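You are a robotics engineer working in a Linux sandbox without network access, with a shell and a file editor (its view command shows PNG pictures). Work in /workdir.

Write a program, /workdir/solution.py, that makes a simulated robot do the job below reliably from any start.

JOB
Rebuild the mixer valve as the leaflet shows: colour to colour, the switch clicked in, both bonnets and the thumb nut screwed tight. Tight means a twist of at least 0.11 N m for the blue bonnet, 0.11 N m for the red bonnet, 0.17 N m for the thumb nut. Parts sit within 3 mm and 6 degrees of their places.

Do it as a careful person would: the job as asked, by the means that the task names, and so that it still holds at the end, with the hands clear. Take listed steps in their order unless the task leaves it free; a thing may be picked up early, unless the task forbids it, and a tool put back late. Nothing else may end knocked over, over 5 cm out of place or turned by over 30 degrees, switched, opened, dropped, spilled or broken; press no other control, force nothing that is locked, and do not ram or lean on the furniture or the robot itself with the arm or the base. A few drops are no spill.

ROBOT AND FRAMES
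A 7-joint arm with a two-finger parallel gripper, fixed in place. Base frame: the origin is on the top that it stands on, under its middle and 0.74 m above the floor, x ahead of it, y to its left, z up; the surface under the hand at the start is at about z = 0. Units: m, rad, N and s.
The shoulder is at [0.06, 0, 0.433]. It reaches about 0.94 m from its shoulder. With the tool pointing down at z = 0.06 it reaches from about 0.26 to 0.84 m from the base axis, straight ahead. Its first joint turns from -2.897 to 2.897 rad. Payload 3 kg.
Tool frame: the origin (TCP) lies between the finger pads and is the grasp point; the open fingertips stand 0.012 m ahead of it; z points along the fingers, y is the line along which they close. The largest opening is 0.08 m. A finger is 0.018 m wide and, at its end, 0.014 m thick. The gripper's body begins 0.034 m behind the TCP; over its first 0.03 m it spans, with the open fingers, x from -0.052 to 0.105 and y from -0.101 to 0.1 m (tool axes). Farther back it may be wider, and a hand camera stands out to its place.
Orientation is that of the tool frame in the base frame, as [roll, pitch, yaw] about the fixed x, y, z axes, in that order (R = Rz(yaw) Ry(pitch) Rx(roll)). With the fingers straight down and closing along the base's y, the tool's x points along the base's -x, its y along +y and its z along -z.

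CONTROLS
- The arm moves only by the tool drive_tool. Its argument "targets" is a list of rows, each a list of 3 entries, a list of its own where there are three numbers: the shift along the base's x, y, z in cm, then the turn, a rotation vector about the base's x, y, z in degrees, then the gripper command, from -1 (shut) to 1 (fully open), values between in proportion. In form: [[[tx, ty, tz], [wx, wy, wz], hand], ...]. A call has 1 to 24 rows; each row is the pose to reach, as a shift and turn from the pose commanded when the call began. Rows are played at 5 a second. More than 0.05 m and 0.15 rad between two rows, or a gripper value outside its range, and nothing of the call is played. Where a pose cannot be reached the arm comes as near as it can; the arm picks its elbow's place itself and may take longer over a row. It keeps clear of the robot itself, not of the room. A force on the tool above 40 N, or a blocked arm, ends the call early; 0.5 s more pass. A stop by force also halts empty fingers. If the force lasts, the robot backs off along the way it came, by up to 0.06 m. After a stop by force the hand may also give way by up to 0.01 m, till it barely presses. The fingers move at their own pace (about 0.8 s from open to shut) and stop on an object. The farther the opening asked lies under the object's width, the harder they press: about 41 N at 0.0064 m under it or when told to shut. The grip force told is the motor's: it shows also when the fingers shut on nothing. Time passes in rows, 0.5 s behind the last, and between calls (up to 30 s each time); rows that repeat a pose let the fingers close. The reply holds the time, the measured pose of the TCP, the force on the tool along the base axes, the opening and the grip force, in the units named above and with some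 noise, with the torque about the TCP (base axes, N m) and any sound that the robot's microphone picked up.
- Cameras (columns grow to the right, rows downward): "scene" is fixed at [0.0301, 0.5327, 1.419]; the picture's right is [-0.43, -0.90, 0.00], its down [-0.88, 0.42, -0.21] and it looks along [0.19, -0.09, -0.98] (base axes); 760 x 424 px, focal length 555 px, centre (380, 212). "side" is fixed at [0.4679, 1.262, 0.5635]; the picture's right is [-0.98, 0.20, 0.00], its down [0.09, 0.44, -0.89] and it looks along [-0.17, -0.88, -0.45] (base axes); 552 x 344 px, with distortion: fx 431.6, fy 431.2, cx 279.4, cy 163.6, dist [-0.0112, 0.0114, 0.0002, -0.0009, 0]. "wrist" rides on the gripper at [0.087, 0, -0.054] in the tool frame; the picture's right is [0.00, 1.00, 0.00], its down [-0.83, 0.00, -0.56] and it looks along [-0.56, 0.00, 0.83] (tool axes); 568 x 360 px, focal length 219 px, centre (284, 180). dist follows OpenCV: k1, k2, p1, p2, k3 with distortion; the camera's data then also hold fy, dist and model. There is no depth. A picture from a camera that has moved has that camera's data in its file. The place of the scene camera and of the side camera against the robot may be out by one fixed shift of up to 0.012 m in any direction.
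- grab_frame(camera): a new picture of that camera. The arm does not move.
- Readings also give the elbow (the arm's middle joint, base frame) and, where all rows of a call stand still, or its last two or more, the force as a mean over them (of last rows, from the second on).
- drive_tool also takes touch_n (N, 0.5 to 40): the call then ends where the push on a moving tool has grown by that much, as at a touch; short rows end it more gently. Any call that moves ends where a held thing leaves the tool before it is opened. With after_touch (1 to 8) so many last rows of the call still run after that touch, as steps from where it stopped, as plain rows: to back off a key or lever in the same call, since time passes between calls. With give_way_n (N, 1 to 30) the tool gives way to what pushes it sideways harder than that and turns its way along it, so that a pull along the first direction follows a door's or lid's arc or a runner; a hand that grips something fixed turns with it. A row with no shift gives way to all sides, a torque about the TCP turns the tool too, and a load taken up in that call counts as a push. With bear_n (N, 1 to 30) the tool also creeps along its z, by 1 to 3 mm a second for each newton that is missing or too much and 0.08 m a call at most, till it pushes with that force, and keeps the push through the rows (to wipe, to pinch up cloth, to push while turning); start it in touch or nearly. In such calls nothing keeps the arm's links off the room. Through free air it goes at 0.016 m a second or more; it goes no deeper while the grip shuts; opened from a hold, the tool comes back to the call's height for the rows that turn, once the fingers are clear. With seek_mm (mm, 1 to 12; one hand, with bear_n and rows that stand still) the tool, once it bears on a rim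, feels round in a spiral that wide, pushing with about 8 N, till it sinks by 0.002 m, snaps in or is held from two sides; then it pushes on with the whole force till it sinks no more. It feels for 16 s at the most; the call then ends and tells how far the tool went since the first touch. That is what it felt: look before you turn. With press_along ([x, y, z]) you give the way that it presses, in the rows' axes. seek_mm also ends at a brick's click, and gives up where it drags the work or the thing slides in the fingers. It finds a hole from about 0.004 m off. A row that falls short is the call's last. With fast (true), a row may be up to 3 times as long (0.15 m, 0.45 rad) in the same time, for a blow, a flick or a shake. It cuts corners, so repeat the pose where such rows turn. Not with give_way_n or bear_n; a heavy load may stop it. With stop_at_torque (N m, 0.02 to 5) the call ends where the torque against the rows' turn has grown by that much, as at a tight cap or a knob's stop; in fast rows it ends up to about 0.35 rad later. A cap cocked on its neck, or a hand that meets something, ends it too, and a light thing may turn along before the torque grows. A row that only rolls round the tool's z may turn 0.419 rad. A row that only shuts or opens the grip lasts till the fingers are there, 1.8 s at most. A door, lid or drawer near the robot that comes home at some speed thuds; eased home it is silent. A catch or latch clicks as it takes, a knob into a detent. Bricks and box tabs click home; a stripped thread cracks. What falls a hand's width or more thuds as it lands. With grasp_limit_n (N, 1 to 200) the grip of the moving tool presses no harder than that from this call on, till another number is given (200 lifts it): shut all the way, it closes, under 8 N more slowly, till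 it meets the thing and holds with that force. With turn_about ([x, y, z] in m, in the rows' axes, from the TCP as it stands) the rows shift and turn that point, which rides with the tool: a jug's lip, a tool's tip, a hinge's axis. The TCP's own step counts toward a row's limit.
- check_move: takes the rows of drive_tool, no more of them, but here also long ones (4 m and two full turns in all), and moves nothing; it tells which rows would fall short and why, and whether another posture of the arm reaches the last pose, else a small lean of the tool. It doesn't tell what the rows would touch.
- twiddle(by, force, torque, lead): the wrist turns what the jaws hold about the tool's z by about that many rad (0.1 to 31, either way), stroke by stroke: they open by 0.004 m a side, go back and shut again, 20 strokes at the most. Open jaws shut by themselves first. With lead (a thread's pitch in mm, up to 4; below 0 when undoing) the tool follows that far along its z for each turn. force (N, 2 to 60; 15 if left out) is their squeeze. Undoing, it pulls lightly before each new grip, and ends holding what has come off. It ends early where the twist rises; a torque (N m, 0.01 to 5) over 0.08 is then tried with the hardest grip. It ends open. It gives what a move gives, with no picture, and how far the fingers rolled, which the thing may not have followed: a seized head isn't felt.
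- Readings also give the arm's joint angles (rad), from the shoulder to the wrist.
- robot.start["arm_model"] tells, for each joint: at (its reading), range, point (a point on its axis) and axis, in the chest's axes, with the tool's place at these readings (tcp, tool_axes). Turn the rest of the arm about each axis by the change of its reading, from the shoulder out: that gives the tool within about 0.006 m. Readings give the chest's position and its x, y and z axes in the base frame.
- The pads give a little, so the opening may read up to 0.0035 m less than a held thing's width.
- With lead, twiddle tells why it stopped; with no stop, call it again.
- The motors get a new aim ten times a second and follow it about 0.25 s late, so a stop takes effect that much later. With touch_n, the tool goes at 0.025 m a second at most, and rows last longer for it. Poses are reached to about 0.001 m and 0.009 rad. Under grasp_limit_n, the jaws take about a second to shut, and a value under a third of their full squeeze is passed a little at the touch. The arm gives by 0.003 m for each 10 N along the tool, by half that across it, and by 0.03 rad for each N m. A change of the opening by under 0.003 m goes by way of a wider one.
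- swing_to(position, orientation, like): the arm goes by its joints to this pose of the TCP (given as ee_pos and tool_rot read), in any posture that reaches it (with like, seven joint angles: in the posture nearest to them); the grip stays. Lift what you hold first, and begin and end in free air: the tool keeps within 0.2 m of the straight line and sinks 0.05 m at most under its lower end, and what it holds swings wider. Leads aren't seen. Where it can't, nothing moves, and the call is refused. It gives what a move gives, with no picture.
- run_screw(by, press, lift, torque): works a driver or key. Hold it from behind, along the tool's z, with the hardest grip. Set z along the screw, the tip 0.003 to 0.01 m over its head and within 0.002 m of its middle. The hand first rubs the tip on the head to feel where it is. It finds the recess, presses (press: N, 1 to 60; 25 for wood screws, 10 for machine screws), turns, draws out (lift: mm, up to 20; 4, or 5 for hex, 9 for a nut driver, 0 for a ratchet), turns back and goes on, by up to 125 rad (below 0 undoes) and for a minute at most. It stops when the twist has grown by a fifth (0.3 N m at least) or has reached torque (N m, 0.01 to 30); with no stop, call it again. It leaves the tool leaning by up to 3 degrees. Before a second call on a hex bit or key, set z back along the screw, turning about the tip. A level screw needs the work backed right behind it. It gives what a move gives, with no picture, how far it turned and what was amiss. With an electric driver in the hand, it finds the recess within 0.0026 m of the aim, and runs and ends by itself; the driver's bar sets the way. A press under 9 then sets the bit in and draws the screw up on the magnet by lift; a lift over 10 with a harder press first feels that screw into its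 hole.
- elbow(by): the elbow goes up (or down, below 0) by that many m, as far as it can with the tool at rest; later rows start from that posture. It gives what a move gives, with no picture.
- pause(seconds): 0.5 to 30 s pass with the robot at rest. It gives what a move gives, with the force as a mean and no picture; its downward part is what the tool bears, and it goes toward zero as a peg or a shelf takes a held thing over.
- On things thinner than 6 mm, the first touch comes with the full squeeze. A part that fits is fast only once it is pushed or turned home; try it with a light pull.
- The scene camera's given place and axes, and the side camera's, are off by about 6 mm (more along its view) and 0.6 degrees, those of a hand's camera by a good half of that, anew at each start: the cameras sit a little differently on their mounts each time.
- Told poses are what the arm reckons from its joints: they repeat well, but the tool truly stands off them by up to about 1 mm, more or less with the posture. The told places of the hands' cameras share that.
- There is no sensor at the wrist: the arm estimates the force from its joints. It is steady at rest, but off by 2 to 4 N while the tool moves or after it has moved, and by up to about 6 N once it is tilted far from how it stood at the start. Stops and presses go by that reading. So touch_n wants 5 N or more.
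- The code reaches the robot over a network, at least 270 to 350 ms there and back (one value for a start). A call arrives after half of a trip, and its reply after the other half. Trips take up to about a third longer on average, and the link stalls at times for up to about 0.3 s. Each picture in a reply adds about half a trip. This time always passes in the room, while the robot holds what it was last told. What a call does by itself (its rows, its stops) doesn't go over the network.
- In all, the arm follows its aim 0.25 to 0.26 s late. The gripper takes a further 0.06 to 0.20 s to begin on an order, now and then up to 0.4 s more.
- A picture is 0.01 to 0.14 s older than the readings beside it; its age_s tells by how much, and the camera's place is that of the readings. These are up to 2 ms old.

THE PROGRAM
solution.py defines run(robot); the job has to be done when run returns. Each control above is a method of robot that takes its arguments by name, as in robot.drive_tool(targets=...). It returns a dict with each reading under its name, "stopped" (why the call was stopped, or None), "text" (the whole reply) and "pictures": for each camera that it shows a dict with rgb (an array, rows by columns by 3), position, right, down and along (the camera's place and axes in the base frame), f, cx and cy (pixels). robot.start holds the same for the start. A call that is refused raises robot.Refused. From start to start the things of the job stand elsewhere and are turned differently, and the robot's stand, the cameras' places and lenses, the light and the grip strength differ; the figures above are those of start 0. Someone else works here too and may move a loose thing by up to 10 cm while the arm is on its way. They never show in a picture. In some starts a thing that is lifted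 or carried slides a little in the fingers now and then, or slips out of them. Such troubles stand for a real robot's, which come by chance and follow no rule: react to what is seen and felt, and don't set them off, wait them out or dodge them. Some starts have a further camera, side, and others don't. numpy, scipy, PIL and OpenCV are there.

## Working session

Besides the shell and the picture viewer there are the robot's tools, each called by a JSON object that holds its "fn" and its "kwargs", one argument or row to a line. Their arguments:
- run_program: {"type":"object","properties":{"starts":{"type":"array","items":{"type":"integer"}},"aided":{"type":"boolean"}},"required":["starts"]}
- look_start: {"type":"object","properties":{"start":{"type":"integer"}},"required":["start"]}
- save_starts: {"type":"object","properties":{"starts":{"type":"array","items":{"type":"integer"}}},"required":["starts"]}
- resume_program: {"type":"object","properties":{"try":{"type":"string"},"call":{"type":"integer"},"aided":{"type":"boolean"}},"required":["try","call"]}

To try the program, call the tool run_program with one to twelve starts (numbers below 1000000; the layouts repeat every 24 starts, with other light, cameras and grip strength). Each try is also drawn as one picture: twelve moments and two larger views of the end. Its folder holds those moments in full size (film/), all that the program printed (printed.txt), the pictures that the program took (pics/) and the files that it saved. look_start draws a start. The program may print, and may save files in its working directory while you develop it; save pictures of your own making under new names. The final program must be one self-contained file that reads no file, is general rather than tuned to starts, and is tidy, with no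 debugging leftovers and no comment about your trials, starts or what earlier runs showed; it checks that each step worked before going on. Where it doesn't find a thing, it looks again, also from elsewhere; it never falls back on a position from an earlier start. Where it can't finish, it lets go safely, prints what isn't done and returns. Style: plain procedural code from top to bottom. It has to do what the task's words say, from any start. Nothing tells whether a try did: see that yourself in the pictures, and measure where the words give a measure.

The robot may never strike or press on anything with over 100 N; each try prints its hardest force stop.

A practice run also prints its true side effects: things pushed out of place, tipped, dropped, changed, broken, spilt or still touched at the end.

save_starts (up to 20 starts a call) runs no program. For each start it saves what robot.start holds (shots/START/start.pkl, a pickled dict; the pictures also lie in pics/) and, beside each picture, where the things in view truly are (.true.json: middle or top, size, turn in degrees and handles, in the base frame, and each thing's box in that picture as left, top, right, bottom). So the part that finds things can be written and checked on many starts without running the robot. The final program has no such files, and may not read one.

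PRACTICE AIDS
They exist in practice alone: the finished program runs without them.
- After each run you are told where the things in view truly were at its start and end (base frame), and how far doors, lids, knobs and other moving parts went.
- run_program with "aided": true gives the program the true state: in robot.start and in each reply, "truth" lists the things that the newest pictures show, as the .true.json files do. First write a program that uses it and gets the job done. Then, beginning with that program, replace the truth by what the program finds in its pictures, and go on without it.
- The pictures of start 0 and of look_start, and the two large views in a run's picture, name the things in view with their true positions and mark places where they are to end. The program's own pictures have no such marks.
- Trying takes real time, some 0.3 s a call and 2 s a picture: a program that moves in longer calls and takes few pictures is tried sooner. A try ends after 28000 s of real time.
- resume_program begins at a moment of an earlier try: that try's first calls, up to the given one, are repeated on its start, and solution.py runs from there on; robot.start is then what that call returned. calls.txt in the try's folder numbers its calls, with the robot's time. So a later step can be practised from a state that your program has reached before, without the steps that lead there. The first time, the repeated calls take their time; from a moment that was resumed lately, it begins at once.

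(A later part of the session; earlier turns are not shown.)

```bash
cd /workdir && cat src/1_head.py src/2_arm.py
```

```text
"""Rebuild the mixer valve as its leaflet shows.

The hand camera finds the valve body, the leaflet and the loose parts by fitting their
known shapes to the edges in its pictures. Each part is then fetched, measured in the
fingers, fitted by touch and looked at again. Lengths are in mm, poses are 4 x 4 matrices.
"""
import itertools
import re
from types import SimpleNamespace

import cv2
import numpy as np
from scipy.optimize import least_squares, linear_sum_assignment
from scipy.sparse.csgraph import dijkstra
from scipy.spatial.distance import cdist
from scipy.spatial.transform import Rotation

W = SimpleNamespace()  # what is known about the robot and the bench
UP = np.array([0.0, 0.0, 1.0])


def dev(*what):  # DEV
    with open("dev.txt", "a") as f:  # DEV
        print("[%d %.0f]" % (getattr(W.robot, "n", 0), W.reply.get("time_s", 0)), *what, file=f)  # DEV


class Trouble(Exception):
    """A step did not work."""


class DeadEnd(Exception):
    """Trying again would not help."""


class NoWay(Trouble):
    """The arm can't get there, but it stands in free air."""


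# ---------------------------------------------------------------- poses

def pose(x=0.0, y=0.0, z=0.0, yaw=0.0):
    c, s = np.cos(yaw), np.sin(yaw)
    return np.array([[c, -s, 0, x], [s, c, 0, y], [0, 0, 1, z], [0, 0, 0, 1.0]])


def motion(six):
    """The pose for a shift (first three numbers) and a rotation vector (last three)."""
    T = pose(*six[:3])
    T[:3, :3] = cv2.Rodrigues(np.array(six[3:], float))[0]
    return T


def inverse(T):
    return np.linalg.inv(T)


def carry(T, points):
    return np.asarray(points) @ T[:3, :3].T + T[:3, 3]


def shifted(T, shift):
    return pose(*shift) @ T


def yaw_of(T):
    return np.arctan2(T[1, 0], T[0, 0])


def turn_between(A, B):
    return Rotation.from_matrix(B[:3, :3] @ A[:3, :3].T).as_rotvec()


def apart(A, B):
    return np.linalg.norm(A[:3, 3] - B[:3, 3])


def unit(v):
    return v / np.linalg.norm(v, axis=-1, keepdims=True)


def hand_pose(point, yaw, lean=0.0):
    """Fingers down, the camera toward yaw; a lean above 0 lifts the camera's side."""
    return pose(*point, yaw) @ np.diag([1.0, -1, -1, 1]) @ motion([0, 0, 0, 0, lean, 0])


# ---------------------------------------------------------------- shapes

def rod(radius, z0, z1, bore=0.0, x=0.0, y=0.0):
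    return ("rod", x, y, z0, z1, radius, bore)


def box(x0, x1, y0, y1, z0, z1):
    return ("box", np.array([x0, y0, z0], float), np.array([x1, y1, z1], float))


def socket(x, y, half_x, half_y, height, wall=3.0):
    x0, x1, y0, y1 = x - half_x, x + half_x, y - half_y, y + half_y
    return [box(x0 - wall, x0, y0 - wall, y1 + wall, 0, height), box(x1, x1 + wall, y0 - wall, y1 + wall, 0, height),
            box(x0, x1, y0 - wall, y0, 0, height), box(x0, x1, y1, y1 + wall, 0, height)]


# The valve's frame lies on its top face at the foot of the stud, x toward the red side.
DECK = 90.0
RING = {"red": (19.5, 0.0), "blue": (-19.5, 0.0)}
NECK = {"red": (17.0, -58.0), "blue": (-17.0, -100.1)}
SWITCH_SOCKET = (-22.0, -48.0)
TILE_SOCKET = (0.0, -133.1)
VALVE_MARKS = ([rod(14.9, 0, 7.5, 6.65, *at) for at in RING.values()]
               + [rod(13.1, 0, 10.55, 10.0, *at) for at in NECK.values()]
               + [rod(19.3, -0.1, 0.05, 0, *at) for at in NECK.values()]
               + socket(*SWITCH_SOCKET, 6.45, 14.5, 6.5) + socket(*TILE_SOCKET, 22.5, 5.5, 7.7))
VALVE_BLOCK, VALVE_STUD = [box(-38, 38, -144, 22, -30, 0)], [rod(3, 0, 54)]
VALVE = VALVE_MARKS + VALVE_BLOCK + VALVE_STUD + [
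    box(-30, 30, -30, 10, -DECK, -30), box(-60, 60, -48, 28, -DECK, 6 - DECK), rod(17, 25 - DECK, -30, 0, 0, -110)]

# The leaflet's frame lies in the middle of its lower edge, z up the sheet, y into it.
LEAFLET_HALF, LEAFLET_HEIGHT, LEAFLET_LEAN = 215.0, 300.0, np.radians(30)
LEAFLET = [box(-LEAFLET_HALF, LEAFLET_HALF, 0, 3, 0, LEAFLET_HEIGHT)]

PLATE = [box(-187, 157, -122, 222, 68, 100), rod(135, 0, 68)]
COLUMN = [rod(78, 100, 430, 0, 60, 0), box(-95, 60, -95, 95, 100, 240), rod(35, 100, 1500, 0, -140, 172)]

SHAPES = {
    "switch": [box(-14, 14, -6, 6, 0, 22), box(-4, 4, -3.5, 3.5, 22, 23)],
    "sleeve": [rod(9.5, 0, 30, 6.7)],
    "piston": [rod(6, 0, 18)],
    "spring": [rod(5.8, 0, 18, 4.2)],
    "bonnet": [rod(16.3, 0, 8), rod(13.5, 8, 40)],
    "core": [rod(6, 0, 30)],
    "tube": [rod(8.4, 0, 32), rod(4.2, 32, 38)],
    "coil": [rod(15, 0, 32, 9)],
    "yoke": [box(-39, 39, -13, 13, 12, 17), box(-39, -36, -13, 13, 0, 12), box(36, 39, -13, 13, 0, 12),
             rod(5.2, 16.9, 17.05, 0, -19.5), rod(5.2, 16.9, 17.05, 0, 19.5), rod(3.4, 16.9, 17.05)],
    "nut": [rod(12.5, 4, 14, 3), rod(8, 0, 4)],
    "tile": [box(-22, 22, -5, 5, 0, 28)],
}

# For each part: how many there are, its look (red, blue, brightness, hollow top; see tint_of), the slack of
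# those numbers, and how clearly its outline shows.
LOOKS = {
    "switch": (1, (0.29, -0.12, -0.58, 0), (0.06, 0.1, 0.3, 1), 0.6),
    "sleeve": (2, (0.40, 0.02, -0.13, 1.65), (0.05, 0.04, 0.2, 0.4), 0.62),
    "piston": (2, (0.26, 0.09, 0.52, -0.13), (0.04, 0.04, 0.16, 0.08), 0.52),
    "spring": (2, (0.23, 0.11, 0.06, 0.33), (0.04, 0.04, 0.22, 0.2), 0.3),
    "red bonnet": (1, (1.24, 0.03, -0.34, -0.03), (0.2, 0.07, 0.25, 0.1), 0.68),
    "blue bonnet": (1, (-0.14, 0.63, -0.2, -0.03), (0.12, 0.12, 0.25, 0.1), 0.62),
    "core": (2, (0.14, 0.08, 0.02, -0.2), (0.06, 0.05, 0.3, 0.2), 0.5),
    "tube": (2, (0.42, -0.84, -0.44, -0.14), (0.08, 0.18, 0.3, 0.3), 0.6),
    "red coil": (1, (1.15, -0.02, -0.64, 1.55), (0.22, 0.07, 0.25, 0.4), 0.72),
    "blue coil": (1, (-0.11, 0.61, -0.54, 1.55), (0.12, 0.13, 0.25, 0.4), 0.68),
    "yoke": (1, (0.26, 0.13, 0.18, 0), (0.04, 0.04, 0.4, 1), 0.58),
    "nut": (1, (0.48, -0.79, -0.19, 0.8), (0.08, 0.2, 0.45, 0.45), 0.66),
    "tile": (1, (0.53, -0.08, -0.5, 0), (0.1, 0.08, 0.2, 1), 0.6),
}
MOTTLES = {"piston": (0.03, 0.06), "spring": (0.25, 0.08)}  # how mottled the top looks, and the slack
# For each kind of part: the TCP's height over its foot when it is held for fitting, and its width there.
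HOLDS = {"switch": (23.5, 12), "sleeve": (28, 19), "piston": (21, 12), "spring": (22, 12), "bonnet": (38, 27),
         "core": (33, 12), "tube": (32, 17), "coil": (30, 30), "yoke": (16, 26), "nut": (15.5, 25), "tile": (25, 10)}
# Where the outline doesn't tell which end is up: a pale patch of the part and a dark one.
MARKS = {"switch": ([box(-2.5, 2.5, -2, 2, 23, 23)], [box(-12, -7, -4, 4, 22, 22), box(7, 12, -4, 4, 22, 22)]),
         "core": ([rod(6, 26.5, 28)], [rod(6, 0.5, 2)]),
         "tile": ([box(-16, 16, y, y, 15, 22) for y in (-5, 5)], [box(-16, 16, y, y, 6, 12) for y in (-5, 5)])}
EITHER_END_UP = ("sleeve", "piston", "spring", "red coil", "blue coil")
SLIGHT = ("piston", "spring", "core")  # small and grey, so the most easily mistaken
SURE = 22.0


def kind_of(name):
    return name.split()[-1]


def shape_of(name):
    return SHAPES[kind_of(name)]


def is_round(shape):
    return shape[0][0] == "rod"


def height_of(shape):
    return skin(shape, 1e4)[:, 2].max()


def stands(T):
    return T[2, 2] > 0.9


def lies(T):
    return abs(T[2, 2]) < 0.5


def turned_round(shape, T):
    """The pose of a lying shape with its ends changed over."""
    middle = carry(T, [0, 0, height_of(shape) / 2]) * [1, 1, 0]
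    return pose(*middle, np.pi) @ shifted(T, -middle)


def resting(shape, T):
    """The pose, turned like T, in which a shape rests on the bench over the origin."""
    hull = carry(T, skin(shape, 3))
    return shifted(T, -np.r_[(hull.min(0) + hull.max(0))[:2] / 2, hull[:, 2].min()])


def rests_of(shape):
    """The ways in which a shape may rest: upright, upside down, and on each kind of side."""
    rests = [np.eye(4), resting(shape, motion([0, 0, 0, 0, np.pi, 0]))]
    for axis in np.eye(3)[int(is_round(shape)):2]:
        lying = [resting(shape, motion([0, 0, 0, *axis * (np.pi / 2 + tilt)])) for tilt in (0, 0.085)]
        rests.append(min(lying, key=lambda T: carry(T, skin(shape, 3))[:, 2].mean()))
    return rests


def finger_shape(opening):
    g = opening / 2
    right = [(9, g, g + 14, -7, 12), (10, g + 4, g + 21, -20, -7), (11, g + 11, g + 27, -34, -20)]
    return ([box(-x, x, y0, y1, z0, z1) for x, y0, y1, z0, z1 in right]
            + [box(-x, x, -y1, -y0, z0, z1) for x, y0, y1, z0, z1 in right])


PALM = [box(-21, 21, -101, 101, -60, -34), box(-27, 27, -102, 102, -105, -60), box(-52, -27, -16, 16, -82, -44),
        box(72, 104, -15, 15, -80, -49), box(27, 72, -5, 5, -92, -68), box(-36, 36, -88, 100, -138, -105)]


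def distance_to(shape, P):
    """How far the points lie outside a shape (below 0: inside); bores count as filled."""
    best = np.full(len(P), np.inf)
    for solid in shape:
        if solid[0] == "box":
            d = np.maximum(solid[1] - P, P - solid[2])
        else:
            _, x, y, z0, z1, radius, _ = solid
            d = np.c_[np.hypot(P[:, 0] - x, P[:, 1] - y) - radius, np.maximum(z0 - P[:, 2], P[:, 2] - z1)]
        best = np.minimum(best, np.linalg.norm(np.maximum(d, 0), axis=1) + np.minimum(d.max(1), 0))
    return best


def skin(shape, step):
    """Points all over the outside of a shape."""
    points = []
    for solid in shape:
        if solid[0] == "box":
            axes = [np.linspace(a, b, int((b - a) / step) + 2) for a, b in zip(solid[1], solid[2])]
            grid = np.stack(np.meshgrid(*axes), -1).reshape(-1, 3)
            points.append(grid[((grid == solid[1]) | (grid == solid[2])).any(1)])
        else:
            _, x, y, z0, z1, radius, _ = solid
            a, z = np.meshgrid(np.linspace(0, 2 * np.pi, int(6.3 * radius / step) + 7)[1:],
                               np.linspace(z0, z1, int((z1 - z0) / step) + 2))
            points.append(np.c_[x + radius * np.cos(a.ravel()), y + radius * np.sin(a.ravel()), z.ravel()])
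    return np.vstack(points)


def hidden_by(shape, P, eye, skip=0.12):
    """Which points have a solid of the shape between them and the eye."""
    D = eye - P
    D[np.abs(D) < 1e-9] = 1e-9
    hidden = np.zeros(len(P), bool)
    for solid in shape:
        if solid[0] == "box":
            a, b = (solid[1] + skip - P) / D, (solid[2] - skip - P) / D
            hidden |= np.maximum(np.minimum(a, b).max(1), 0) < np.minimum(np.maximum(a, b).min(1), 1)
            continue
        _, x, y, z0, z1, radius, bore = solid
        if z1 - z0 < 2 * skip:
            continue
        a, b = (z0 + skip - P[:, 2]) / D[:, 2], (z1 - skip - P[:, 2]) / D[:, 2]
        px, py = P[:, 0] - x, P[:, 1] - y
        dd = D[:, 0] ** 2 + D[:, 1] ** 2
        middle = -(px * D[:, 0] + py * D[:, 1]) / dd
        miss = px ** 2 + py ** 2 - middle ** 2 * dd
        outer = np.sqrt(np.maximum((radius - skip) ** 2 - miss, 0) / dd)
        inner = np.sqrt(np.maximum((bore + skip) ** 2 * (bore > 0) - miss, 0) / dd)
        enter = np.maximum(np.maximum(np.minimum(a, b), middle - outer), 0)
        leave = np.minimum(np.minimum(np.maximum(a, b), middle + outer), 1)
        hidden |= (enter < leave) & ((enter < middle - inner) | (leave > middle + inner))
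    return hidden


def edges_of(shape, eye, step):
    """Points on the rims, corners and flanks of a shape as seen from the eye, with their tangents."""
    points, tangents, lines = [], [], []
    for solid in shape:
        if solid[0] == "box":
            corners = [np.where(k, solid[2], solid[1]) for k in itertools.product((0, 1), repeat=3)]
            lines += [(corners[i], corners[i | k]) for i in range(8) for k in (1, 2, 4) if not i & k]
            continue
        _, x, y, z0, z1, radius, bore = solid
        for r, z in itertools.product((radius, bore), (z0, z1) if z1 - z0 > 0.5 else (z1,)):
            a = np.linspace(0, 2 * np.pi, int(6.3 * r / step), endpoint=False)
            points.append(np.c_[x + r * np.cos(a), y + r * np.sin(a), z + 0 * a])
            tangents.append(np.c_[-np.sin(a), np.cos(a), 0 * a])
        reach = np.hypot(eye[0] - x, eye[1] - y)
        if reach > radius:
            for a in np.arctan2(eye[1] - y, eye[0] - x) + np.arccos(radius / reach) * np.array([-1, 1]):
                foot = np.array([x + radius * np.cos(a), y + radius * np.sin(a), z0])
                lines.append((foot, foot + UP * (z1 - z0)))
    for a, b in lines:
        count = int(np.linalg.norm(b - a) / step) - 1
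        if count > 1:
            points.append(a + (b - a) * (np.arange(count)[:, None] + 1) / (count + 1))
            tangents.append(np.tile(unit(b - a), (count, 1)))
    return np.vstack(points), np.vstack(tangents)


# ---------------------------------------------------------------- the arm's model

def learn_arm(start):
    model, chest = start["arm_model"], np.array(start["chest position"])
    W.joint_zero = np.array(model["at"])
    W.joint_range = np.array(model["range"]) + [0.06, -0.06]
    W.joint_range[3, 0] = 0.52  # the elbow never straightens fully
    W.joint_points = (np.array(model["point"]) + chest) * 1000
    W.joint_axes = unit(np.array(model["axis"]))
    W.tool_zero = pose(*(np.array(model["tcp"]) + chest) * 1000)
    W.tool_zero[:3, :3] = Rotation.from_matrix(np.array(model["tool_axes"]).T).as_matrix()
    W.shoulder = W.joint_points[0]


def forward(Q):
    """Tool poses, joint places and joint axes for rows of joint angles."""
    R, t = np.tile(np.eye(3), (len(Q), 1, 1)), np.zeros((len(Q), 3))
    points, axes = [], []
    for j, (point, axis) in enumerate(zip(W.joint_points, W.joint_axes)):
        points.append(R @ point + t)
        axes.append(R @ axis)
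        K, a = np.cross(np.eye(3), axis), (Q[:, j] - W.joint_zero[j])[:, None, None]
        R = R @ (np.eye(3) + np.sin(a) * K + (1 - np.cos(a)) * (K @ K))
        t = points[-1] - R @ point
    T = np.tile(np.eye(4), (len(Q), 1, 1))
    T[:, :3, :3], T[:, :3, 3] = R, t
    return T @ W.tool_zero, np.stack(points, 1), np.stack(axes, 1)


def bearing(point):
    return np.arctan2(point[..., 1] - W.shoulder[1], point[..., 0] - W.shoulder[0])


def span(point):
    return np.hypot(point[..., 1] - W.shoulder[1], point[..., 0] - W.shoulder[0])


def postures(T, seed=None, style=(0.0, 0.0)):
    """Joint angles for tool poses, and which of the poses they reach.

    Without a seed, the style says how far the elbow is swivelled aside and the forearm turned over (-1 to 1).
    """
    T, style = np.array(T), np.broadcast_to(style, (len(T), 2))
    aside = style @ [[1.5, 0, -0.8, 0, 0.9, 0, 0], [0, 0, 0, 0, 2.2, 0, 0]]
    if seed is None:
        Q = aside + [0, 0.5, 0, 2.1, 0, 0.6, 0]
        Q[:, 0] += bearing(T[:, :3, 3])
        Q[:, 1] += 0.8 * np.abs(style[:, 0])
        roll = inverse(forward(Q)[0]) @ T
        Q[:, 6] = (np.arctan2(roll[:, 1, 0] - roll[:, 0, 1], roll[:, 0, 0] + roll[:, 1, 1]) + 3.93) % (2 * np.pi) - 3.93
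    else:
        Q = np.broadcast_to(seed, (len(T), 7)).copy()
    for step in range(45 if seed is None else 20):
        now, points, axes = forward(Q)
        turn = Rotation.from_matrix(T[:, :3, :3] @ now[:, :3, :3].transpose(0, 2, 1)).as_rotvec()
        error = np.c_[(T - now)[:, :3, 3] / 200, turn]
        J = np.concatenate([np.cross(axes, now[:, None, :3, 3] - points) / 200, axes], 2)
        back = J @ np.linalg.inv(J.transpose(0, 2, 1) @ J + 4e-4 * np.eye(6))
        ease = (aside - Q) * [0, 0, 0.5, 0, 0.05, 0, 0] * (seed is None and step < 35)
        change = ease + np.einsum("nij,nj->ni", back, error - np.einsum("nij,ni->nj", J, ease))
        change *= np.minimum(1, 0.4 / (np.abs(change).max(1, keepdims=True) + 1e-9))
        Q = np.clip(Q + change, *W.joint_range.T)
    return Q, (np.linalg.norm(error, axis=1) < 0.004) & (np.abs(Q[:, 2]) < 1.0)


def hand_points(opening):
    points = [skin(finger_shape(opening), 7), skin(PALM, 11)]
    if W.held is not None:
        points.append(carry(W.grip, skin(W.held.shape, 7)))
    return np.vstack(points)


def room_round(cloud, things, radii=0.0, enough=30.0):
    """For each row of points, or of balls with those radii, its least distance from the things."""
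    flat = cloud.reshape(-1, 3).astype(np.float32)
    radii = np.broadcast_to(radii, cloud.shape[:2]).ravel()
    low, room = flat[:, 2] - radii, np.full(len(flat), enough)
    for thing in things:
        lo, hi = bounds(thing)
        near = np.flatnonzero(low < hi[2] + enough)
        for k in (0, 1):
            near = near[np.abs(flat[near, k] - (lo[k] + hi[k]) / 2) - radii[near] < (hi[k] - lo[k]) / 2 + enough]
        if len(near):
            gap = distance_to(thing.shape, carry(inverse(thing.pose), flat[near])) - radii[near] - thing.berth
            room[near] = np.minimum(room[near], gap)
    return room.reshape(cloud.shape[:2]).min(1)


def clouds(T, points):
    return points @ T[:, :3, :3].transpose(0, 2, 1) + T[:, None, :3, 3]


def clearance(T, Q, points, things, enough=30.0):
    """For each pose, the least room between the hand or wrist and the bench, the stand or the things."""
    T = np.array(T)
    if len(T) > 200:  # in lots, to spare memory
        return np.concatenate([clearance(T[k:k + 200], Q[k:k + 200], points, things, enough) for k in range(0, len(T), 200)])
    _, joints, axes = forward(Q)
    wrist, elbow, across = joints[:, 5], joints[:, 3], axes[:, 5]
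    balls = [(T[:, :3, 3] - T[:, :3, 2] * back, 46) for back in (145, 180, 220)]
    balls += [(wrist + across * side, 62) for side in (-35, 30, 90)]
    balls += [(wrist + (elbow - wrist) * k + across * side, 62) for k, side in ((0.2, 80), (0.2, 0), (0.4, 55), (0.4, 0), (0.7, 0))]
    cloud = np.concatenate([clouds(T, points), np.stack([centre for centre, _ in balls], 1)], 1)
    radii = np.r_[np.zeros(len(points)), [radius for _, radius in balls]]
    return np.minimum((cloud[..., 2] - radii).min(1) + 4, room_round(cloud, W.stand + things, radii, enough))


def bounds(thing):
    corners = carry(thing.pose, thing.hull)
    return corners.min(0), corners.max(0)


def middle_of(thing):
    return carry(thing.pose, thing.hull.mean(0))


def make_thing(name, shape, T, berth=0.0, **more):
    """Something in the room; the hand gives it a further berth of so many mm."""
    return SimpleNamespace(name=name, shape=shape, pose=T, berth=berth, hull=skin(shape, 1e4 if berth else 6), **more)


def all_things(but=None):
    return [t for t in W.fixtures + W.fitted + W.loose if t is not but and t is not W.held]


# ---------------------------------------------------------------- moving

CARRY = 50.0  # a carried part's foot stays this far over the bench, above any other part


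def read_pose(reply):
    T = pose(*np.array(reply["ee_pos"]) * 1000)
    T[:3, :3] = Rotation.from_euler("xyz", reply["tool_rot"]).as_matrix()
    return T


def note(reply):
    """Take over the readings of a reply; tells why the call was stopped, if it was."""
    W.tool = W.aim = shifted(read_pose(reply), W.bias)
    W.joints = np.array(reply["joint angles"])
    W.width = reply["grip_width"] * 1000
    W.force = np.array(reply["contact_force"])
    W.reply = reply
    if "heard" in reply["text"] or reply["stopped"]:  # DEV
        dev("    !", reply.get("heard"), (reply["stopped"] or "")[:60])  # DEV
    for sound in re.findall("snap|pop", str(reply.get("heard"))):
        W.clicked = sound == "snap"
    if W.held is not None and (W.width < 1.5 or "left the tool" in reply["text"]):
        part, W.held = W.held, None
        part.pose = W.tool @ W.grip
        W.lost.append(part)
        dev("  slip at", carry(inverse(W.valve.pose), part.pose[:3, 3]), "after %.1f s" % (reply["time_s"] - W.taken_at))
        raise Trouble(f"the {part.name} slipped out of the fingers")
    return reply["stopped"]


def line(start, goal, step):
    """Poses on the straight way to a goal, at most step mm apart."""
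    shift, turn = (goal - start)[:3, 3], turn_between(start, goal)
    count = int(max(np.linalg.norm(shift) / step, np.linalg.norm(turn) / 0.125)) + 1
    path = np.array([motion(np.r_[0, 0, 0, turn * k / count]) @ start for k in range(1, count + 1)])
    path[:, :3, 3] = np.linspace(start[:3, 3], goal[:3, 3], count + 1)[1:]
    return list(path)


def follow(path, **more):
    """Drive the tool through poses, one a row; tells why it stopped short, if it did."""
    for poses in (path[k:k + 24] for k in range(0, len(path), 24)):
        rows = [[list((T - W.aim)[:3, 3] / 10), list(np.degrees(turn_between(W.aim, T))), W.opening / 40 - 1] for T in poses]
        if stopped := note(W.robot.drive_tool(targets=rows, **more)):
            return stopped
        if "bear_n" not in more:
            W.aim = poses[-1]
    return None


def move(goal, step=15.0, rest=0, **more):
    return follow(line(W.aim, goal, step) + [goal] * rest, **more)


def set_fingers(opening):
    W.opening = float(np.clip(opening, 0, 80))
    return move(W.aim)


def swing_is_clear(a, b, points, things, margin):
    count = int(np.abs((b - a) * [1, 1, 0.5, 0.8, 0.4, 0.4, 0.2]).sum() * 30) + 4
    Q = a + (b - a) * np.linspace(0, 1, count)[:, None]
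    T = forward(Q)[0]
    path = T[:, :3, 3]
    off_line = np.linalg.norm(path - np.linspace(path[0], path[-1], count), axis=1)
    if off_line.max() > 150 or path[:, 2].min() < min(path[0, 2], path[-1, 2]) - 35:
        return False
    room = clearance(T, Q, points, things)
    from_ends = np.abs(Q - a).max(1), np.abs(Q - b).max(1)
    needed = np.minimum(room[0] + 25 * from_ends[0], room[-1] + 25 * from_ends[1]) - 2
    return bool((room >= np.minimum(needed, margin)).all())


def stopovers(goal, points, things):
    """Postures in free air through which the arm may go to a goal, and what each costs: those above the
    direct way, then random ones round it."""
    shares, heights = np.array(list(itertools.product((0, 0.25, 0.5, 0.75, 1), (150, 200, 260, 350)))).T
    Q = W.joints + np.outer(shares, goal - W.joints)
    T = forward(Q)[0]
    out = np.clip(span(T[:, :3, 3]), 150 + heights * 0.5, 820 - heights * 0.3)
    T[:, :2, 3] = W.shoulder[:2] + unit(T[:, :2, 3] - W.shoulder[:2]) * out[:, None]
    T[:, 2, 3] = np.maximum(T[:, 2, 3], heights)
    chance = np.random.default_rng(len(W.failed))
    strays = W.joints + np.outer(chance.uniform(-0.4, 1.4, 200).clip(0, 1), goal - W.joints)
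    strays += chance.normal([0, -0.2, 0, -0.2, 0, 0, 0], 0.4, (200, 7)) * chance.uniform(0.2, 1.2, (200, 1))
    Q = np.vstack([postures(T, Q)[0], strays.clip(*W.joint_range.T)])
    T = forward(Q)[0]
    usable = (T[:, 2, 2] < -0.3) & (T[:, 2, 3] < 500) & (clearance(T, Q, points, things) > 18)
    return Q[usable], np.where(np.arange(len(Q)) < len(shares), 1.0, 2.5)[usable]


def plan_swings(goal):
    """Joint angles to pass on the way to a posture, with room all along."""
    points, things = hand_points(max(W.opening, W.width)), all_things()
    if swing_is_clear(W.joints, goal, points, things, 18):
        return [goal]
    vias, tolls = stopovers(goal, points, things)
    nodes, clear = np.vstack([goal, vias, W.joints]), set()
    cost = cdist(nodes, nodes) + np.r_[1, tolls, 1]
    for _ in range(300):
        onward, route = dijkstra(cost, indices=0, return_predecessors=True)[1], [len(nodes) - 1]
        while route[-1] > 0:
            route.append(onward[route[-1]])
        if route[-1] < 0:
            break
        for i, j in itertools.pairwise(route):
            if (i, j) not in clear and not swing_is_clear(nodes[i], nodes[j], points, things, 18):
                cost[i, j] = cost[j, i] = np.inf
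                break
            clear.add((i, j))
        else:
            return list(nodes[route[1:]])
    raise NoWay("no clear way for the arm")


def swing(joints, goal=None, splits=4):
    """Swing to a posture, or to a pose near that posture's; a swing that is refused is made in halves."""
    T = forward(joints[None])[0][0] if goal is None else goal
    try:
        stopped = note(W.robot.swing_to(position=list((T[:3, 3] - W.bias) / 1000), like=list(joints),
                                        orientation=list(Rotation.from_matrix(T[:3, :3]).as_euler("xyz"))))
    except W.robot.Refused as refusal:
        dev("  refused", splits, W.joints, joints)
        if not splits:
            raise NoWay(f"the arm can't swing there: {refusal}")
        swing((W.joints + joints) / 2, None, splits - 1)
        return swing(joints, goal, splits - 1)
    if stopped:
        raise Trouble(f"the arm stopped on its way: {stopped}")


def travel(goal, joints):
    """Swing the arm round everything to a pose in free air."""
    for stopover in plan_swings(joints)[:-1]:
        swing(stopover)
    swing(joints, goal)


def low_way(start, joints, goal, goal_joints):
    """Poses that take the held part from start to goal no higher than it must go to clear everything, or None."""
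    count = int(max(apart(start, goal) / 20, np.abs(goal_joints - joints).max() / 0.11)) + 2
    Q = np.linspace(joints, goal_joints, count)
    T = forward(Q)[0]
    T[:, :3, 3] += np.linspace((start - T[0])[:3, 3], (goal - T[-1])[:3, 3], count)
    points, things = hand_points(W.width), all_things()
    ends = clearance([start, goal], Q[[0, -1]], points, things)
    needed = np.minimum(14, np.minimum(ends[0] + 3 * np.arange(count), ends[1] + 3 * np.arange(count)[::-1]) - 1)
    T[1:-1, 2, 3] += CARRY - clouds(T[1:-1] @ W.grip, W.held.hull)[..., 2].min(1)
    for _ in range(30):
        z = T[:, 2, 3]
        T[:, 2, 3] = np.minimum(np.maximum.accumulate(z), np.maximum.accumulate(z[::-1])[::-1])
        Q, reached = postures(T, Q)
        blocked = clearance(T, Q, points, things) < needed
        if not blocked.any():
            break
        T[blocked, 2, 3] += 10
    z = np.pad(T[:, 2, 3], 1, "edge")
    T[:, 2, 3] = np.max([z[:-2], z[1:-1], z[2:]], 0)
    Q, reached = postures(T, Q)
    if reached.all() and np.abs(Q[:, 4]).max() < 1.8 and (clearance(T, Q, points, things) >= needed - 2).all():
        return [start, *T, goal]
    return None


def carry_to(goal, joints):
    """Lift the held part and take it to a pose in free air, low and gently so that a fall would be a small one."""
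    start = shifted(W.aim, W.way_out)
    corners = low_way(start, postures([start], W.joints)[0][0], goal, joints)
    dev("  carry", corners and np.array(corners)[:, 2, 3].round())
    path = line(W.aim, start, 15)
    for T in corners or []:
        if apart(path[-1], T) > 6 or np.linalg.norm(turn_between(path[-1], T)) > 0.04 or T is goal:
            path += line(path[-1], T, 26)
    W.way_out = np.zeros(3)
    if stopped := follow(path):
        raise Trouble(f"the arm stopped on its way: {stopped}")
    dev("  carried", (W.tool - goal)[:3, 3], W.joints - joints)
    if corners is None or apart(W.tool, goal) > 4 or np.linalg.norm(turn_between(W.tool, goal)) > 0.04:
        travel(goal, joints)
```

```bash
cd /workdir && cat src/7_take.py
```

```text
# ---------------------------------------------------------------- taking and putting down

def without(things, thing):
    return [other for other in things if other is not thing]


def still_there(part, view):
    """Fit a loose part anew near where it was last seen; False if the picture doesn't show it there."""
    _, T = search([view], part.shape, [part.pose], disc_of_shifts(5, 1), all_things(but=part))
    T, match = settle([view], part.shape, T, rise=0.1)
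    unlike = doubt([view], part.name, T)
    dev("  there", part.name, (T - part.pose)[:3, 3].round(2), "match %.2f doubt %.1f" % (match, unlike))
    if unlike > 3 * SURE:
        return False
    part.pose = T
    return True


def squared(part, grip):
    """A part's pose in the tool's frame after the flat pads have shut on it."""
    closing = grip[1, :3]
    keep = (1, 1, 0) if is_round(part.shape) and abs(closing[2]) < 0.7 else np.abs(closing) == np.abs(closing).max()
    grip = motion(np.r_[0, 0, 0, np.cross(grip[:3, :3] @ unit(closing * keep), [0, 1, 0])]) @ grip
    return pose(0, -carry(grip, [0, 0, height_of(part.shape) / 2])[1]) @ grip


def measure_in_hand(view, spread):
    """Fit the held part's pose in the fingers, within the spread of shifts along the tool's axes."""
    def place(x, view):
        return view.tool @ nudge(x, range(3)) @ W.grip

    x, match = fit([view], W.held.shape, place, spread, all_things(), (2.5, 1.5, 1, 1), 0.7)
    W.grip = nudge(x, range(3)) @ W.grip
    dev("  in hand", x, "match %.2f" % match, "foot", W.grip[:3, 3], "axis", W.grip[:2, 2] * 100)


def lose(part, why):
    W.loose = without(W.loose, part)
    W.lost.append(part)
    raise Trouble(f"the {part.name} {why}")


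def approach(plans):
    """Go over a part by the first of the plans that is unlike those that failed, and give that plan."""
    def failures(plan):
        return sum(apart(plan.pose, T) < 10 and np.linalg.norm(turn_between(plan.pose, T)) < 0.4 for T in W.failed)

    for _ in range(4):
        plan = min(plans, key=failures)
        W.failed.append(plan.pose)
        set_fingers(plan.opening)
        try:
            travel(shifted(plan.pose, plan.way * HOVER), plan.joints)
            return plan
        except NoWay as refusal:
            last = refusal
    raise last


def take(part, plans):
    """Shut the fingers on a loose part."""
    plan = approach(plans)
    grip, above = inverse(part.pose) @ plan.pose, look()
    if not still_there(part, above):
        lose(part, "is no longer where it was")
    goal, W.way_out = part.pose @ grip, plan.way * HOVER
    if move(shifted(goal, plan.way * 25), 15, touch_n=12) or move(goal, 5, touch_n=10):
        lose(part, "is not free for the fingers")
    part.pose, match = settle([above, look()], part.shape, part.pose, (1.5, 1, 1), 0.15)
    dev("  between", (inverse(W.tool) @ part.pose @ grip)[:3, 3].round(2), "z %.2f match %.2f" % (part.pose[2, 3], match))
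    set_fingers(0)
    dev("  shut", W.width, W.reply["grip_force"], W.force)
    if not (plan.width - 4 if stands(part.pose) else 3) < W.width < plan.width + 2:
        set_fingers(plan.opening)
        lose(part, "was not between the fingers")
    view = look()
    W.held, W.grip, W.rest = part, squared(part, inverse(view.tool) @ part.pose), plan.rest
    W.taken_at = W.reply["time_s"]  # DEV
    W.loose = without(W.loose, part)
    W.failed.pop()
    measure_in_hand(view, (0.7, 1, 0.1))


def let_go(room=3.0):
    part, W.held = W.held, None
    part.pose = W.tool @ W.grip
    set_fingers(W.width + 1 + 2 * room)
    return part


def free_spots(blocked):
    """Places on the open bench within easy reach and well away from a blocked part, the best first."""
    spots = W.bench[(span(W.bench) > 370) & (span(W.bench) < 680)]
    room = np.minimum(room_round(spots[:, None] + UP * 10, W.loose, enough=60.0) + 45,
                      room_round(spots[:, None] + UP * [[30], [60], [90]], W.stand + W.fixtures, enough=105.0))
    room += room_round(spots[:, None], [blocked] if blocked else [], enough=150.0)
    detour = np.linalg.norm(spots - W.tool[:3, 3], axis=1) + 2 * np.abs(span(spots) - 520)
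    return spots[np.argsort(detour / 15 - room)]


def landing_pose():
    """The tool's pose that rests the held part over the origin, short by the few degrees that the hand can't lean."""
    level = W.rest @ inverse(W.grip)
    for short in np.arange(0, 0.21, 0.03):
        T = motion([0, 0, 0, *level[:3, 1] * -np.sign(level[2, 0]) * short]) @ level
        T = shifted(T, -UP * carry(T @ W.grip, W.held.hull)[:, 2].min())
        if carry(T, skin(PALM, 1e4))[:, 2].min() > 3:
            break
    return T


def plan_putting_down(blocked):
    """Where and how to put the held part down so that it can be taken up well: the hand's plan and the part's pose."""
    part, landing = W.held, landing_pose()
    for spot in free_spots(blocked)[:120:4]:
        places = np.array([pose(*spot[:2], 0.0, yaw) for yaw in np.arange(16) * np.pi / 8])
        poses = places @ landing
        for plan in rate_poses(poses, unit(3 * UP - poses[:, :3, 2]), hand_points(W.width + 12), all_things())[:5]:
            W.held, part.pose = None, places[plan.index] @ W.rest
            good = plan.room > 3 and useful_grasps(part)
            W.held = part
            if good:
                return plan, part.pose
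    raise Trouble(f"there is no free spot for the {part.name}")


def put_down(blocked=None, sure=True):
    """Put the held part on a free spot of the bench, by touch; unless it is sure to rest as planned, it counts as lost."""
    plan, T = plan_putting_down(blocked)
    hover, bench = shifted(plan.pose, plan.way * HOVER * 0.6), W.bench
    W.bench = bench[np.linalg.norm(bench - T[:3, 3], axis=1) > 60]  # should the way there fail, the next try goes elsewhere
    carry_to(hover, postures([hover], plan.joints)[0][0])
    W.bench = bench
    stopped = move(shifted(plan.pose, UP * 14), 15, touch_n=15) or move(shifted(plan.pose, -UP * 1.5), 2, touch_n=10)
    dev("  down", bool(stopped), (W.tool - plan.pose)[:3, 3].round(2), W.force)
    part = let_go(GAP)
    part.pose = T
    (W.loose if sure else W.lost).append(part)
    move(shifted(W.tool, plan.way * HOVER), 15)


def find_again():
    """Look for the lost parts on the bench near where they went, on the valve, then farther afield; also for
    neighbours that they may have knocked."""
    if not W.lost:
        return
    around, on_valve = W.lost[0].pose[:3, 3], (None, None, None)
    for (half, distance, times), limit in (((120, 200, 3), 0.5), (on_valve, 1), ((250, 230, 2), 1), ((600, 260, 2), 1),
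                                           (on_valve, 1.7), ((220, 180, 3), 1.7)):
        if half:
            views, cells = survey(bench_cells(around, half, half, 25), times, (distance,), 16), bench_cells(around, half, half, 4)
            knocked = [part for part in W.loose if len(shown := best_views(views, part.pose[:3, 3])) > 1
                       and doubt(shown, part.name, part.pose) > 2 * SURE]
            blank_out(views, [W.valve])
        else:
            views, cells, knocked = changes_round_valve(), valve_cells(), []
        W.loose = [part for part in W.loose if not any(part is other for other in knocked)]
        W.lost += knocked
        count = len(W.loose)  # DEV
        blank_out(views, W.fitted + W.loose)
        missing = find_parts(views, cells, [part.name for part in W.lost], limit * SURE, fallen=True)
        dev("  found", half, [(p.name, p.pose[:3, 3], p.pose[:3, 2], round(p.unlike, 1)) for p in W.loose[count:]], "knocked", [p.name for p in knocked], "missing", missing, [(round(u, 1), p.name, p.pose[:3, 3].round(), p.pose[:3, 2]) for u, p in sorted(W.guesses, key=lambda g: g[0])[:4]])
        sought, W.lost = W.lost, []
        for part in reversed(sought):
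            if part.name in missing:
                missing.remove(part.name)
                (W.loose if any(part is other for other in knocked) else W.lost).append(part)
        if not W.lost:
            return
    raise DeadEnd(f"the {W.lost[0].name} is not to be found")


def in_the_way(part):
    """The loose parts that keep the hand from a part, the worst first."""
    loose, W.loose = W.loose, []
    plans = any_grasps(part)
    W.loose = loose
    if not plans:
        return []
    hand = np.vstack([carry(shifted(plans[0].pose, plans[0].way * k), hand_points(plans[0].opening)) for k in (0, 20, 40)])
    rooms = [(room_round(hand[None], [other])[0], other) for other in without(loose, part)]
    return [other for room, other in sorted(rooms, key=lambda pair: pair[0]) if room < 30]


def restage(part):
    """Stand a part up or put it in a better place, or else move a neighbour that is in the way."""
    other, plans = part, any_grasps(part)
    for neighbour in [] if plans else in_the_way(part):
        if plans := any_grasps(neighbour):
            other = neighbour
            break
    if not plans:
        raise Trouble(f"the {part.name} can't be reached")
    dev("restage", other.name, [(round(p.room, 1), round(p.ease, 1), p.joints.round(2), p.pose[:3, 2].round(2), p.rest[:3, 2]) for p in plans[:1]])
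    standing = stands(other.pose)
    take(other, plans)
    put_down(None if other is part else part, standing)


def fetch(name):
    """End with such a part held for fitting, after standing it up or in a better place if need be."""
    for _ in range(8):
        find_again()
        parts = sorted((part for part in W.loose if part.name == name), key=lambda part: abs(span(part.pose[:3, 3]) - 500))
        if not parts:
            raise DeadEnd(f"no {name} is to be seen")
        for part in parts:
            if stands(part.pose) and (plans := upright_grasps(part)):
                return take(part, plans)
        restage(parts[0])
    raise Trouble(f"the {name} can't be taken")
```

```bash
cd /workdir && cat src/8_fit.py src/9_run.py
```

```text
# ---------------------------------------------------------------- fitting

def step_for(name, at, enter, end, rest=None, pitch=0.0, torque=0.0):
    """A part, its place on the valve, the heights of its foot as it enters, as it ends and as it is first let go,
    and its thread's pitch and the twist that makes it tight."""
    return SimpleNamespace(name=name, at=at, enter=enter, end=end, rest=end if rest is None else rest, pitch=pitch, torque=torque)


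STEPS = ([step_for("switch", SWITCH_SOCKET, 7, 0)]
         + [step_for("sleeve", at, 10.6, 0) for at in NECK.values()]
         + [step_for("piston", at, 30, 0, 22) for at in NECK.values()]
         + [step_for("spring", at, 30, 18, 21) for at in NECK.values()]
         + [step_for(f"{colour} bonnet", at, 36, 3, 10, 2.0, 0.11) for colour, at in NECK.items()]
         + [step_for("core", at, 8, 0) for at in RING.values()]
         + [step_for("tube", at, 30, 8) for at in RING.values()]
         + [step_for(f"{colour} coil", at, 46, 8) for colour, at in RING.items()]
         + [step_for("yoke", (0, 0), 44, 28), step_for("nut", (0, 0), 54, 45, 52, 1.25, 0.17), step_for("tile", TILE_SOCKET, 8, 0)])


def seats_of(step):
    """The poses in the valve's frame that a part may end in."""
    yaws = np.arange(12) * np.pi / 6 if is_round(shape_of(step.name)) else np.array([0, np.pi]) + np.pi / 2 * (step.name == "switch")
    return [pose(*step.at, step.end, yaw) for yaw in yaws]


def valve_from_here(view, more=()):
    """The valve's pose as this picture shows it, which takes out the arm's error in this posture."""
    def place(x, view=None):
        return W.valve.pose @ nudge(x, (0, 1, 2, 5))

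    screens = W.fitted + list(more) + ([make_thing("held", W.held.shape, view.tool @ W.grip)] if W.held else [])
    x, match = fit([view], VALVE_MARKS + VALVE_BLOCK, place, [1, 1, 0.1, 0.3], screens, (3, 2, 1.3, 1), 1.0, VALVE_STUD)
    dev("  valve", x.round(2), "match %.2f" % match)
    W.clarity = match
    return place(x)


def bring_over(step):
    """Carry the held part over its place; gives the pose in the valve's frame that it is to end in."""
    part, seats = W.held, seats_of(step)
    poses = [shifted(W.valve.pose @ seat @ inverse(W.grip), UP * (step.rest - step.end)) for seat in seats]
    W.held = None
    plans = rate_poses(poses, [UP] * len(poses), hand_points(W.width + 7), all_things())
    W.held = part
    if step.torque:  # the wrist should have room to start the thread before the fingers first open
        plans.sort(key=lambda plan: 2.5 * (plan.joints[6] > -0.7) - plan.ease)
    dev("  plans", [(p.index, round(p.room, 1), round(p.ease, 1)) for p in plans[:4]])
    if not plans:
        raise Trouble(f"the arm can't hold the {part.name} over its place")
    hover = shifted(plans[0].pose, UP * (step.enter - step.rest + 16))
    carry_to(hover, postures([hover], plans[0].joints)[0][0])
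    return seats[plans[0].index]


def lower(step, seat):
    """Line the held part up by sight and let it down by touch; tells whether it went in."""
    view = look()
    measure_in_hand(view, (0.1, 0.3, 0.7))
    home = shifted(valve_from_here(view) @ seat @ inverse(W.grip), -UP * step.end)
    lowest = step.rest - 6
    if step.rest > step.end and not step.torque:  # the part is let fall into the sleeve, and the fingers stay above that
        lowest = max(lowest, step.enter + 13 - W.grip[2, 3])
    if step.name == "switch":  # a stop by force can pull it out of its catch again
        lowest = 2.5
    inside, W.way_out = min(max(step.rest, lowest) + 3, step.enter - 1.2), UP * HOVER
    move(shifted(home, UP * (step.enter + 4)), 6, touch_n=12)
    for feel in (True, True, False):
        stopped = move(shifted(home, UP * lowest), 1.5, touch_n=10)
        dev("  lower", step.name, bool(stopped), W.tool[:3, :3].T @ (W.tool - home)[:3, 3] * [1, 1, -1], W.force)
        if feel and (W.tool - home)[2, 3] > inside:
            move(W.aim, rest=3, bear_n=8, seek_mm=4)
            dev("  seek", W.tool[:3, :3].T @ (W.tool - home)[:3, 3] * [1, 1, -1], W.force, W.reply["stopped"])
            home[:2, 3] = W.tool[:2, 3]
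        if step.torque and (W.tool - home)[2, 3] < step.rest - 3.5:  # its thread is not where it should be
            break
        if (W.tool - home)[2, 3] <= inside:
            return True
    move(shifted(home, UP * (step.enter + 16)), 6)
    return False


def click_in():
    """Push the switch on till its catch is heard to take."""
    start = W.aim
    for depth in np.arange(2, 12, 1.0):
        if not W.clicked:
            move(shifted(start, -UP * depth), 1, rest=1)
    dev("  click", W.clicked, (W.aim - start)[2, 3], W.force)
    if not W.clicked:
        raise Trouble("the switch did not click in")


def twist_rises(torque):
    """Turn the screwed part on with the full grip; tells whether the twist rose by that torque."""
    start, opening = W.aim, W.opening
    set_fingers(0)
    grip = W.reply["grip_force"]  # DEV
    stopped = move(start @ pose(yaw=0.6), stop_at_torque=torque)
    dev("  twist %.2f" % torque, "torque" in str(stopped), "at %.2f" % np.linalg.norm(turn_between(start, W.tool)), "grip", grip)
    set_fingers(opening)
    move(start)
    return "torque" in str(stopped)


def screw_tight(step):
    """Turn the held part down its thread; tells whether it has been felt twice to be tight."""
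    touched = W.tool
    note(W.robot.pause(seconds=0.8))
    dev("  eased", (W.tool - touched)[:3, 3], W.force)
    move(touched, 1.5, rest=1)  # the hand eases off after a touch, which lifts the part from its thread
    dev("  back", (W.tool - touched)[:3, 3], W.force)
    part, W.held = W.held, None
    part.pose, width = W.tool @ W.grip, W.width
    top, turned, whole = W.tool[2, 3], 0.0, (step.rest - step.end) / step.pitch * 2 * np.pi
    for turn in [2.5] + [10] * 7:
        stopped = note(W.robot.twiddle(by=turn, force=15, torque=step.torque + 0.04, lead=step.pitch))
        turned += abs(W.reply["fingers rolled"])
        gone = "nothing" in str(stopped) or W.width < width - 5
        set_fingers(HOLDS[kind_of(step.name)][1] + 14)
        if gone:
            lose(part, "came off its thread")
        look()
        dev("  twiddle", str(stopped)[:12], W.tool[:2, 3] - part.pose[:2, 3], "down %.2f" % (top - W.tool[2, 3]), "turned %.1f" % turned, "q7 %.2f" % W.joints[6])
        height = top - min(turned, 0.75 * whole) * step.pitch / 2 / np.pi
        yaw = yaw_of(W.tool) + np.clip(W.joints[6] + 0.5, -2.5, 2.5)  # leaves the wrist room both ways
        move(hand_pose((*part.pose[:2, 3], height), yaw))
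        if stopped or turned > whole:
            if ("torque" in str(stopped)) + sum(twist_rises(step.torque + more) for more in (0.14, 0.08, 0.04)) > 1:
                return True
    return False


def shows_seated(view, step, seat):
    """Whether a picture shows the step's part upright and right down in its place."""
    shape = shape_of(step.name)
    T = valve_from_here(view, [make_thing("part", shape, W.valve.pose @ seat)]) @ seat
    x, match = fit([view], shape, lambda x, _: T @ nudge(x, range(6)), [0.5, 0.5, 2, 3, 3, 1], all_things(), (3, 2, 1.3, 1), 0.7)
    dev("  seat", step.name, x.round(2), "match %.2f" % match)
    return match > np.clip(0.73 * W.clarity, 0.33, 0.48) and x[2] < 4 and np.hypot(*x[3:5]) < 15


def is_seated(step, seat):
    """Look at a part that was let go: from where the hand is, then from straight above and from the side."""
    if shows_seated(look(), step, seat):
        return True
    move(shifted(W.tool, UP * 30), 15)
    top, yaw = carry(W.valve.pose @ seat, [0, 0, 20]), yaw_of(W.tool)
    return any(shows_seated(look_from([aim(top, yaw + turn + more, 0, 175, ray) for more in (0, 0.8, -0.8, 1.6, -1.6)]), step, seat)
               for turn, ray in ((0, (0, -0.66)), (1.5, (0, -0.1))))


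def fell_into_place(step):
    """Whether a part that needs no push or turn was lost right over its place and is seen to sit there."""
    part, seat = W.lost[0], seats_of(step)[0]
    if part.name != step.name or step.torque or step.name == "switch":
        return False
    return np.linalg.norm((part.pose - W.valve.pose @ seat)[:2, 3]) < 12 and is_seated(step, seat)


def fit_part(step):
    if W.lost and fell_into_place(step):
        W.lost[0].pose = W.valve.pose @ seats_of(step)[0]
        return W.fitted.append(W.lost.pop(0))
    fetch(step.name)
    part, seat = W.held, bring_over(step)
    if not any(lower(step, seat) for _ in range(2)):
        raise Trouble(f"the {step.name} does not go in")
    if step.name == "switch":
        click_in()
    if not step.torque:
        let_go()
    elif not screw_tight(step):
        raise DeadEnd(f"the {step.name} does not screw tight")
    part.pose = W.valve.pose @ seat
    move(shifted(W.tool, UP * 35), 12)
    if not is_seated(step, seat):
        lose(part, "did not stay in its place")
    W.fitted.append(part)
    move(shifted(W.tool, UP * 30), 15)


# ---------------------------------------------------------------- the job

def begin(robot):
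    W.robot, W.mount_error, W.bias, W.opening, W.held, W.clicked = robot, np.eye(4), np.zeros(3), 80.0, None, False
    W.stand = [make_thing("plate", PLATE, np.eye(4), 2), make_thing("column", COLUMN, np.eye(4), 2)]
    W.fixtures, W.fitted, W.loose, W.lost, W.failed = [], [], [], [], []
    W.way_out = np.zeros(3)
    learn_arm(robot.start)
    note(robot.start)


def back_off():
    """Put down what the hand still holds, or else open it and lift it clear."""
    if W.held is not None:
        return put_down(sure=False)
    for _ in range(2):
        set_fingers(max(W.opening, 12))
    move(shifted(W.tool, unit(2 * UP - W.tool[:3, 2]) * 50), 12, touch_n=15)


def persist(action, *arguments):
    """Try something again and again, each time after clearing up what went wrong."""
    for attempt in range(6):
        try:
            if attempt:
                back_off()
            return action(*arguments)
        except (Trouble, W.robot.Refused) as trouble:
            print("Trouble:", trouble)
            dev("TROUBLE", trouble)
    raise DeadEnd("one step went wrong again and again")


def clear_round_valve():
    """Move those parts away from the valve that would be out of reach once it is built up."""
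    find_again()
    finished = [make_thing(step.name, shape_of(step.name), W.valve.pose @ seats_of(step)[0]) for step in STEPS]
    for part in [part for part in W.loose if touches(W.valve, part.pose[:3, 3] + UP * DECK, 115)]:
        loose, W.loose, W.fitted = W.loose, [], finished
        boxed_in = not useful_grasps(part)
        W.loose, W.fitted = loose, []
        if boxed_in and part.name != "switch" and (plans := any_grasps(part)):
            dev("clear", part.name)
            take(part, plans)
            put_down()


def leave():
    """Let go of whatever is held where it can't fall, and lift the hand clear."""
    try:
        back_off()
    except (Trouble, W.robot.Refused):
        if W.held is not None:
            move(shifted(W.tool, -UP * W.tool[2, 3]), 4, touch_n=10)
            let_go()
        move(shifted(W.tool, UP * 80), 12, touch_n=15)
```

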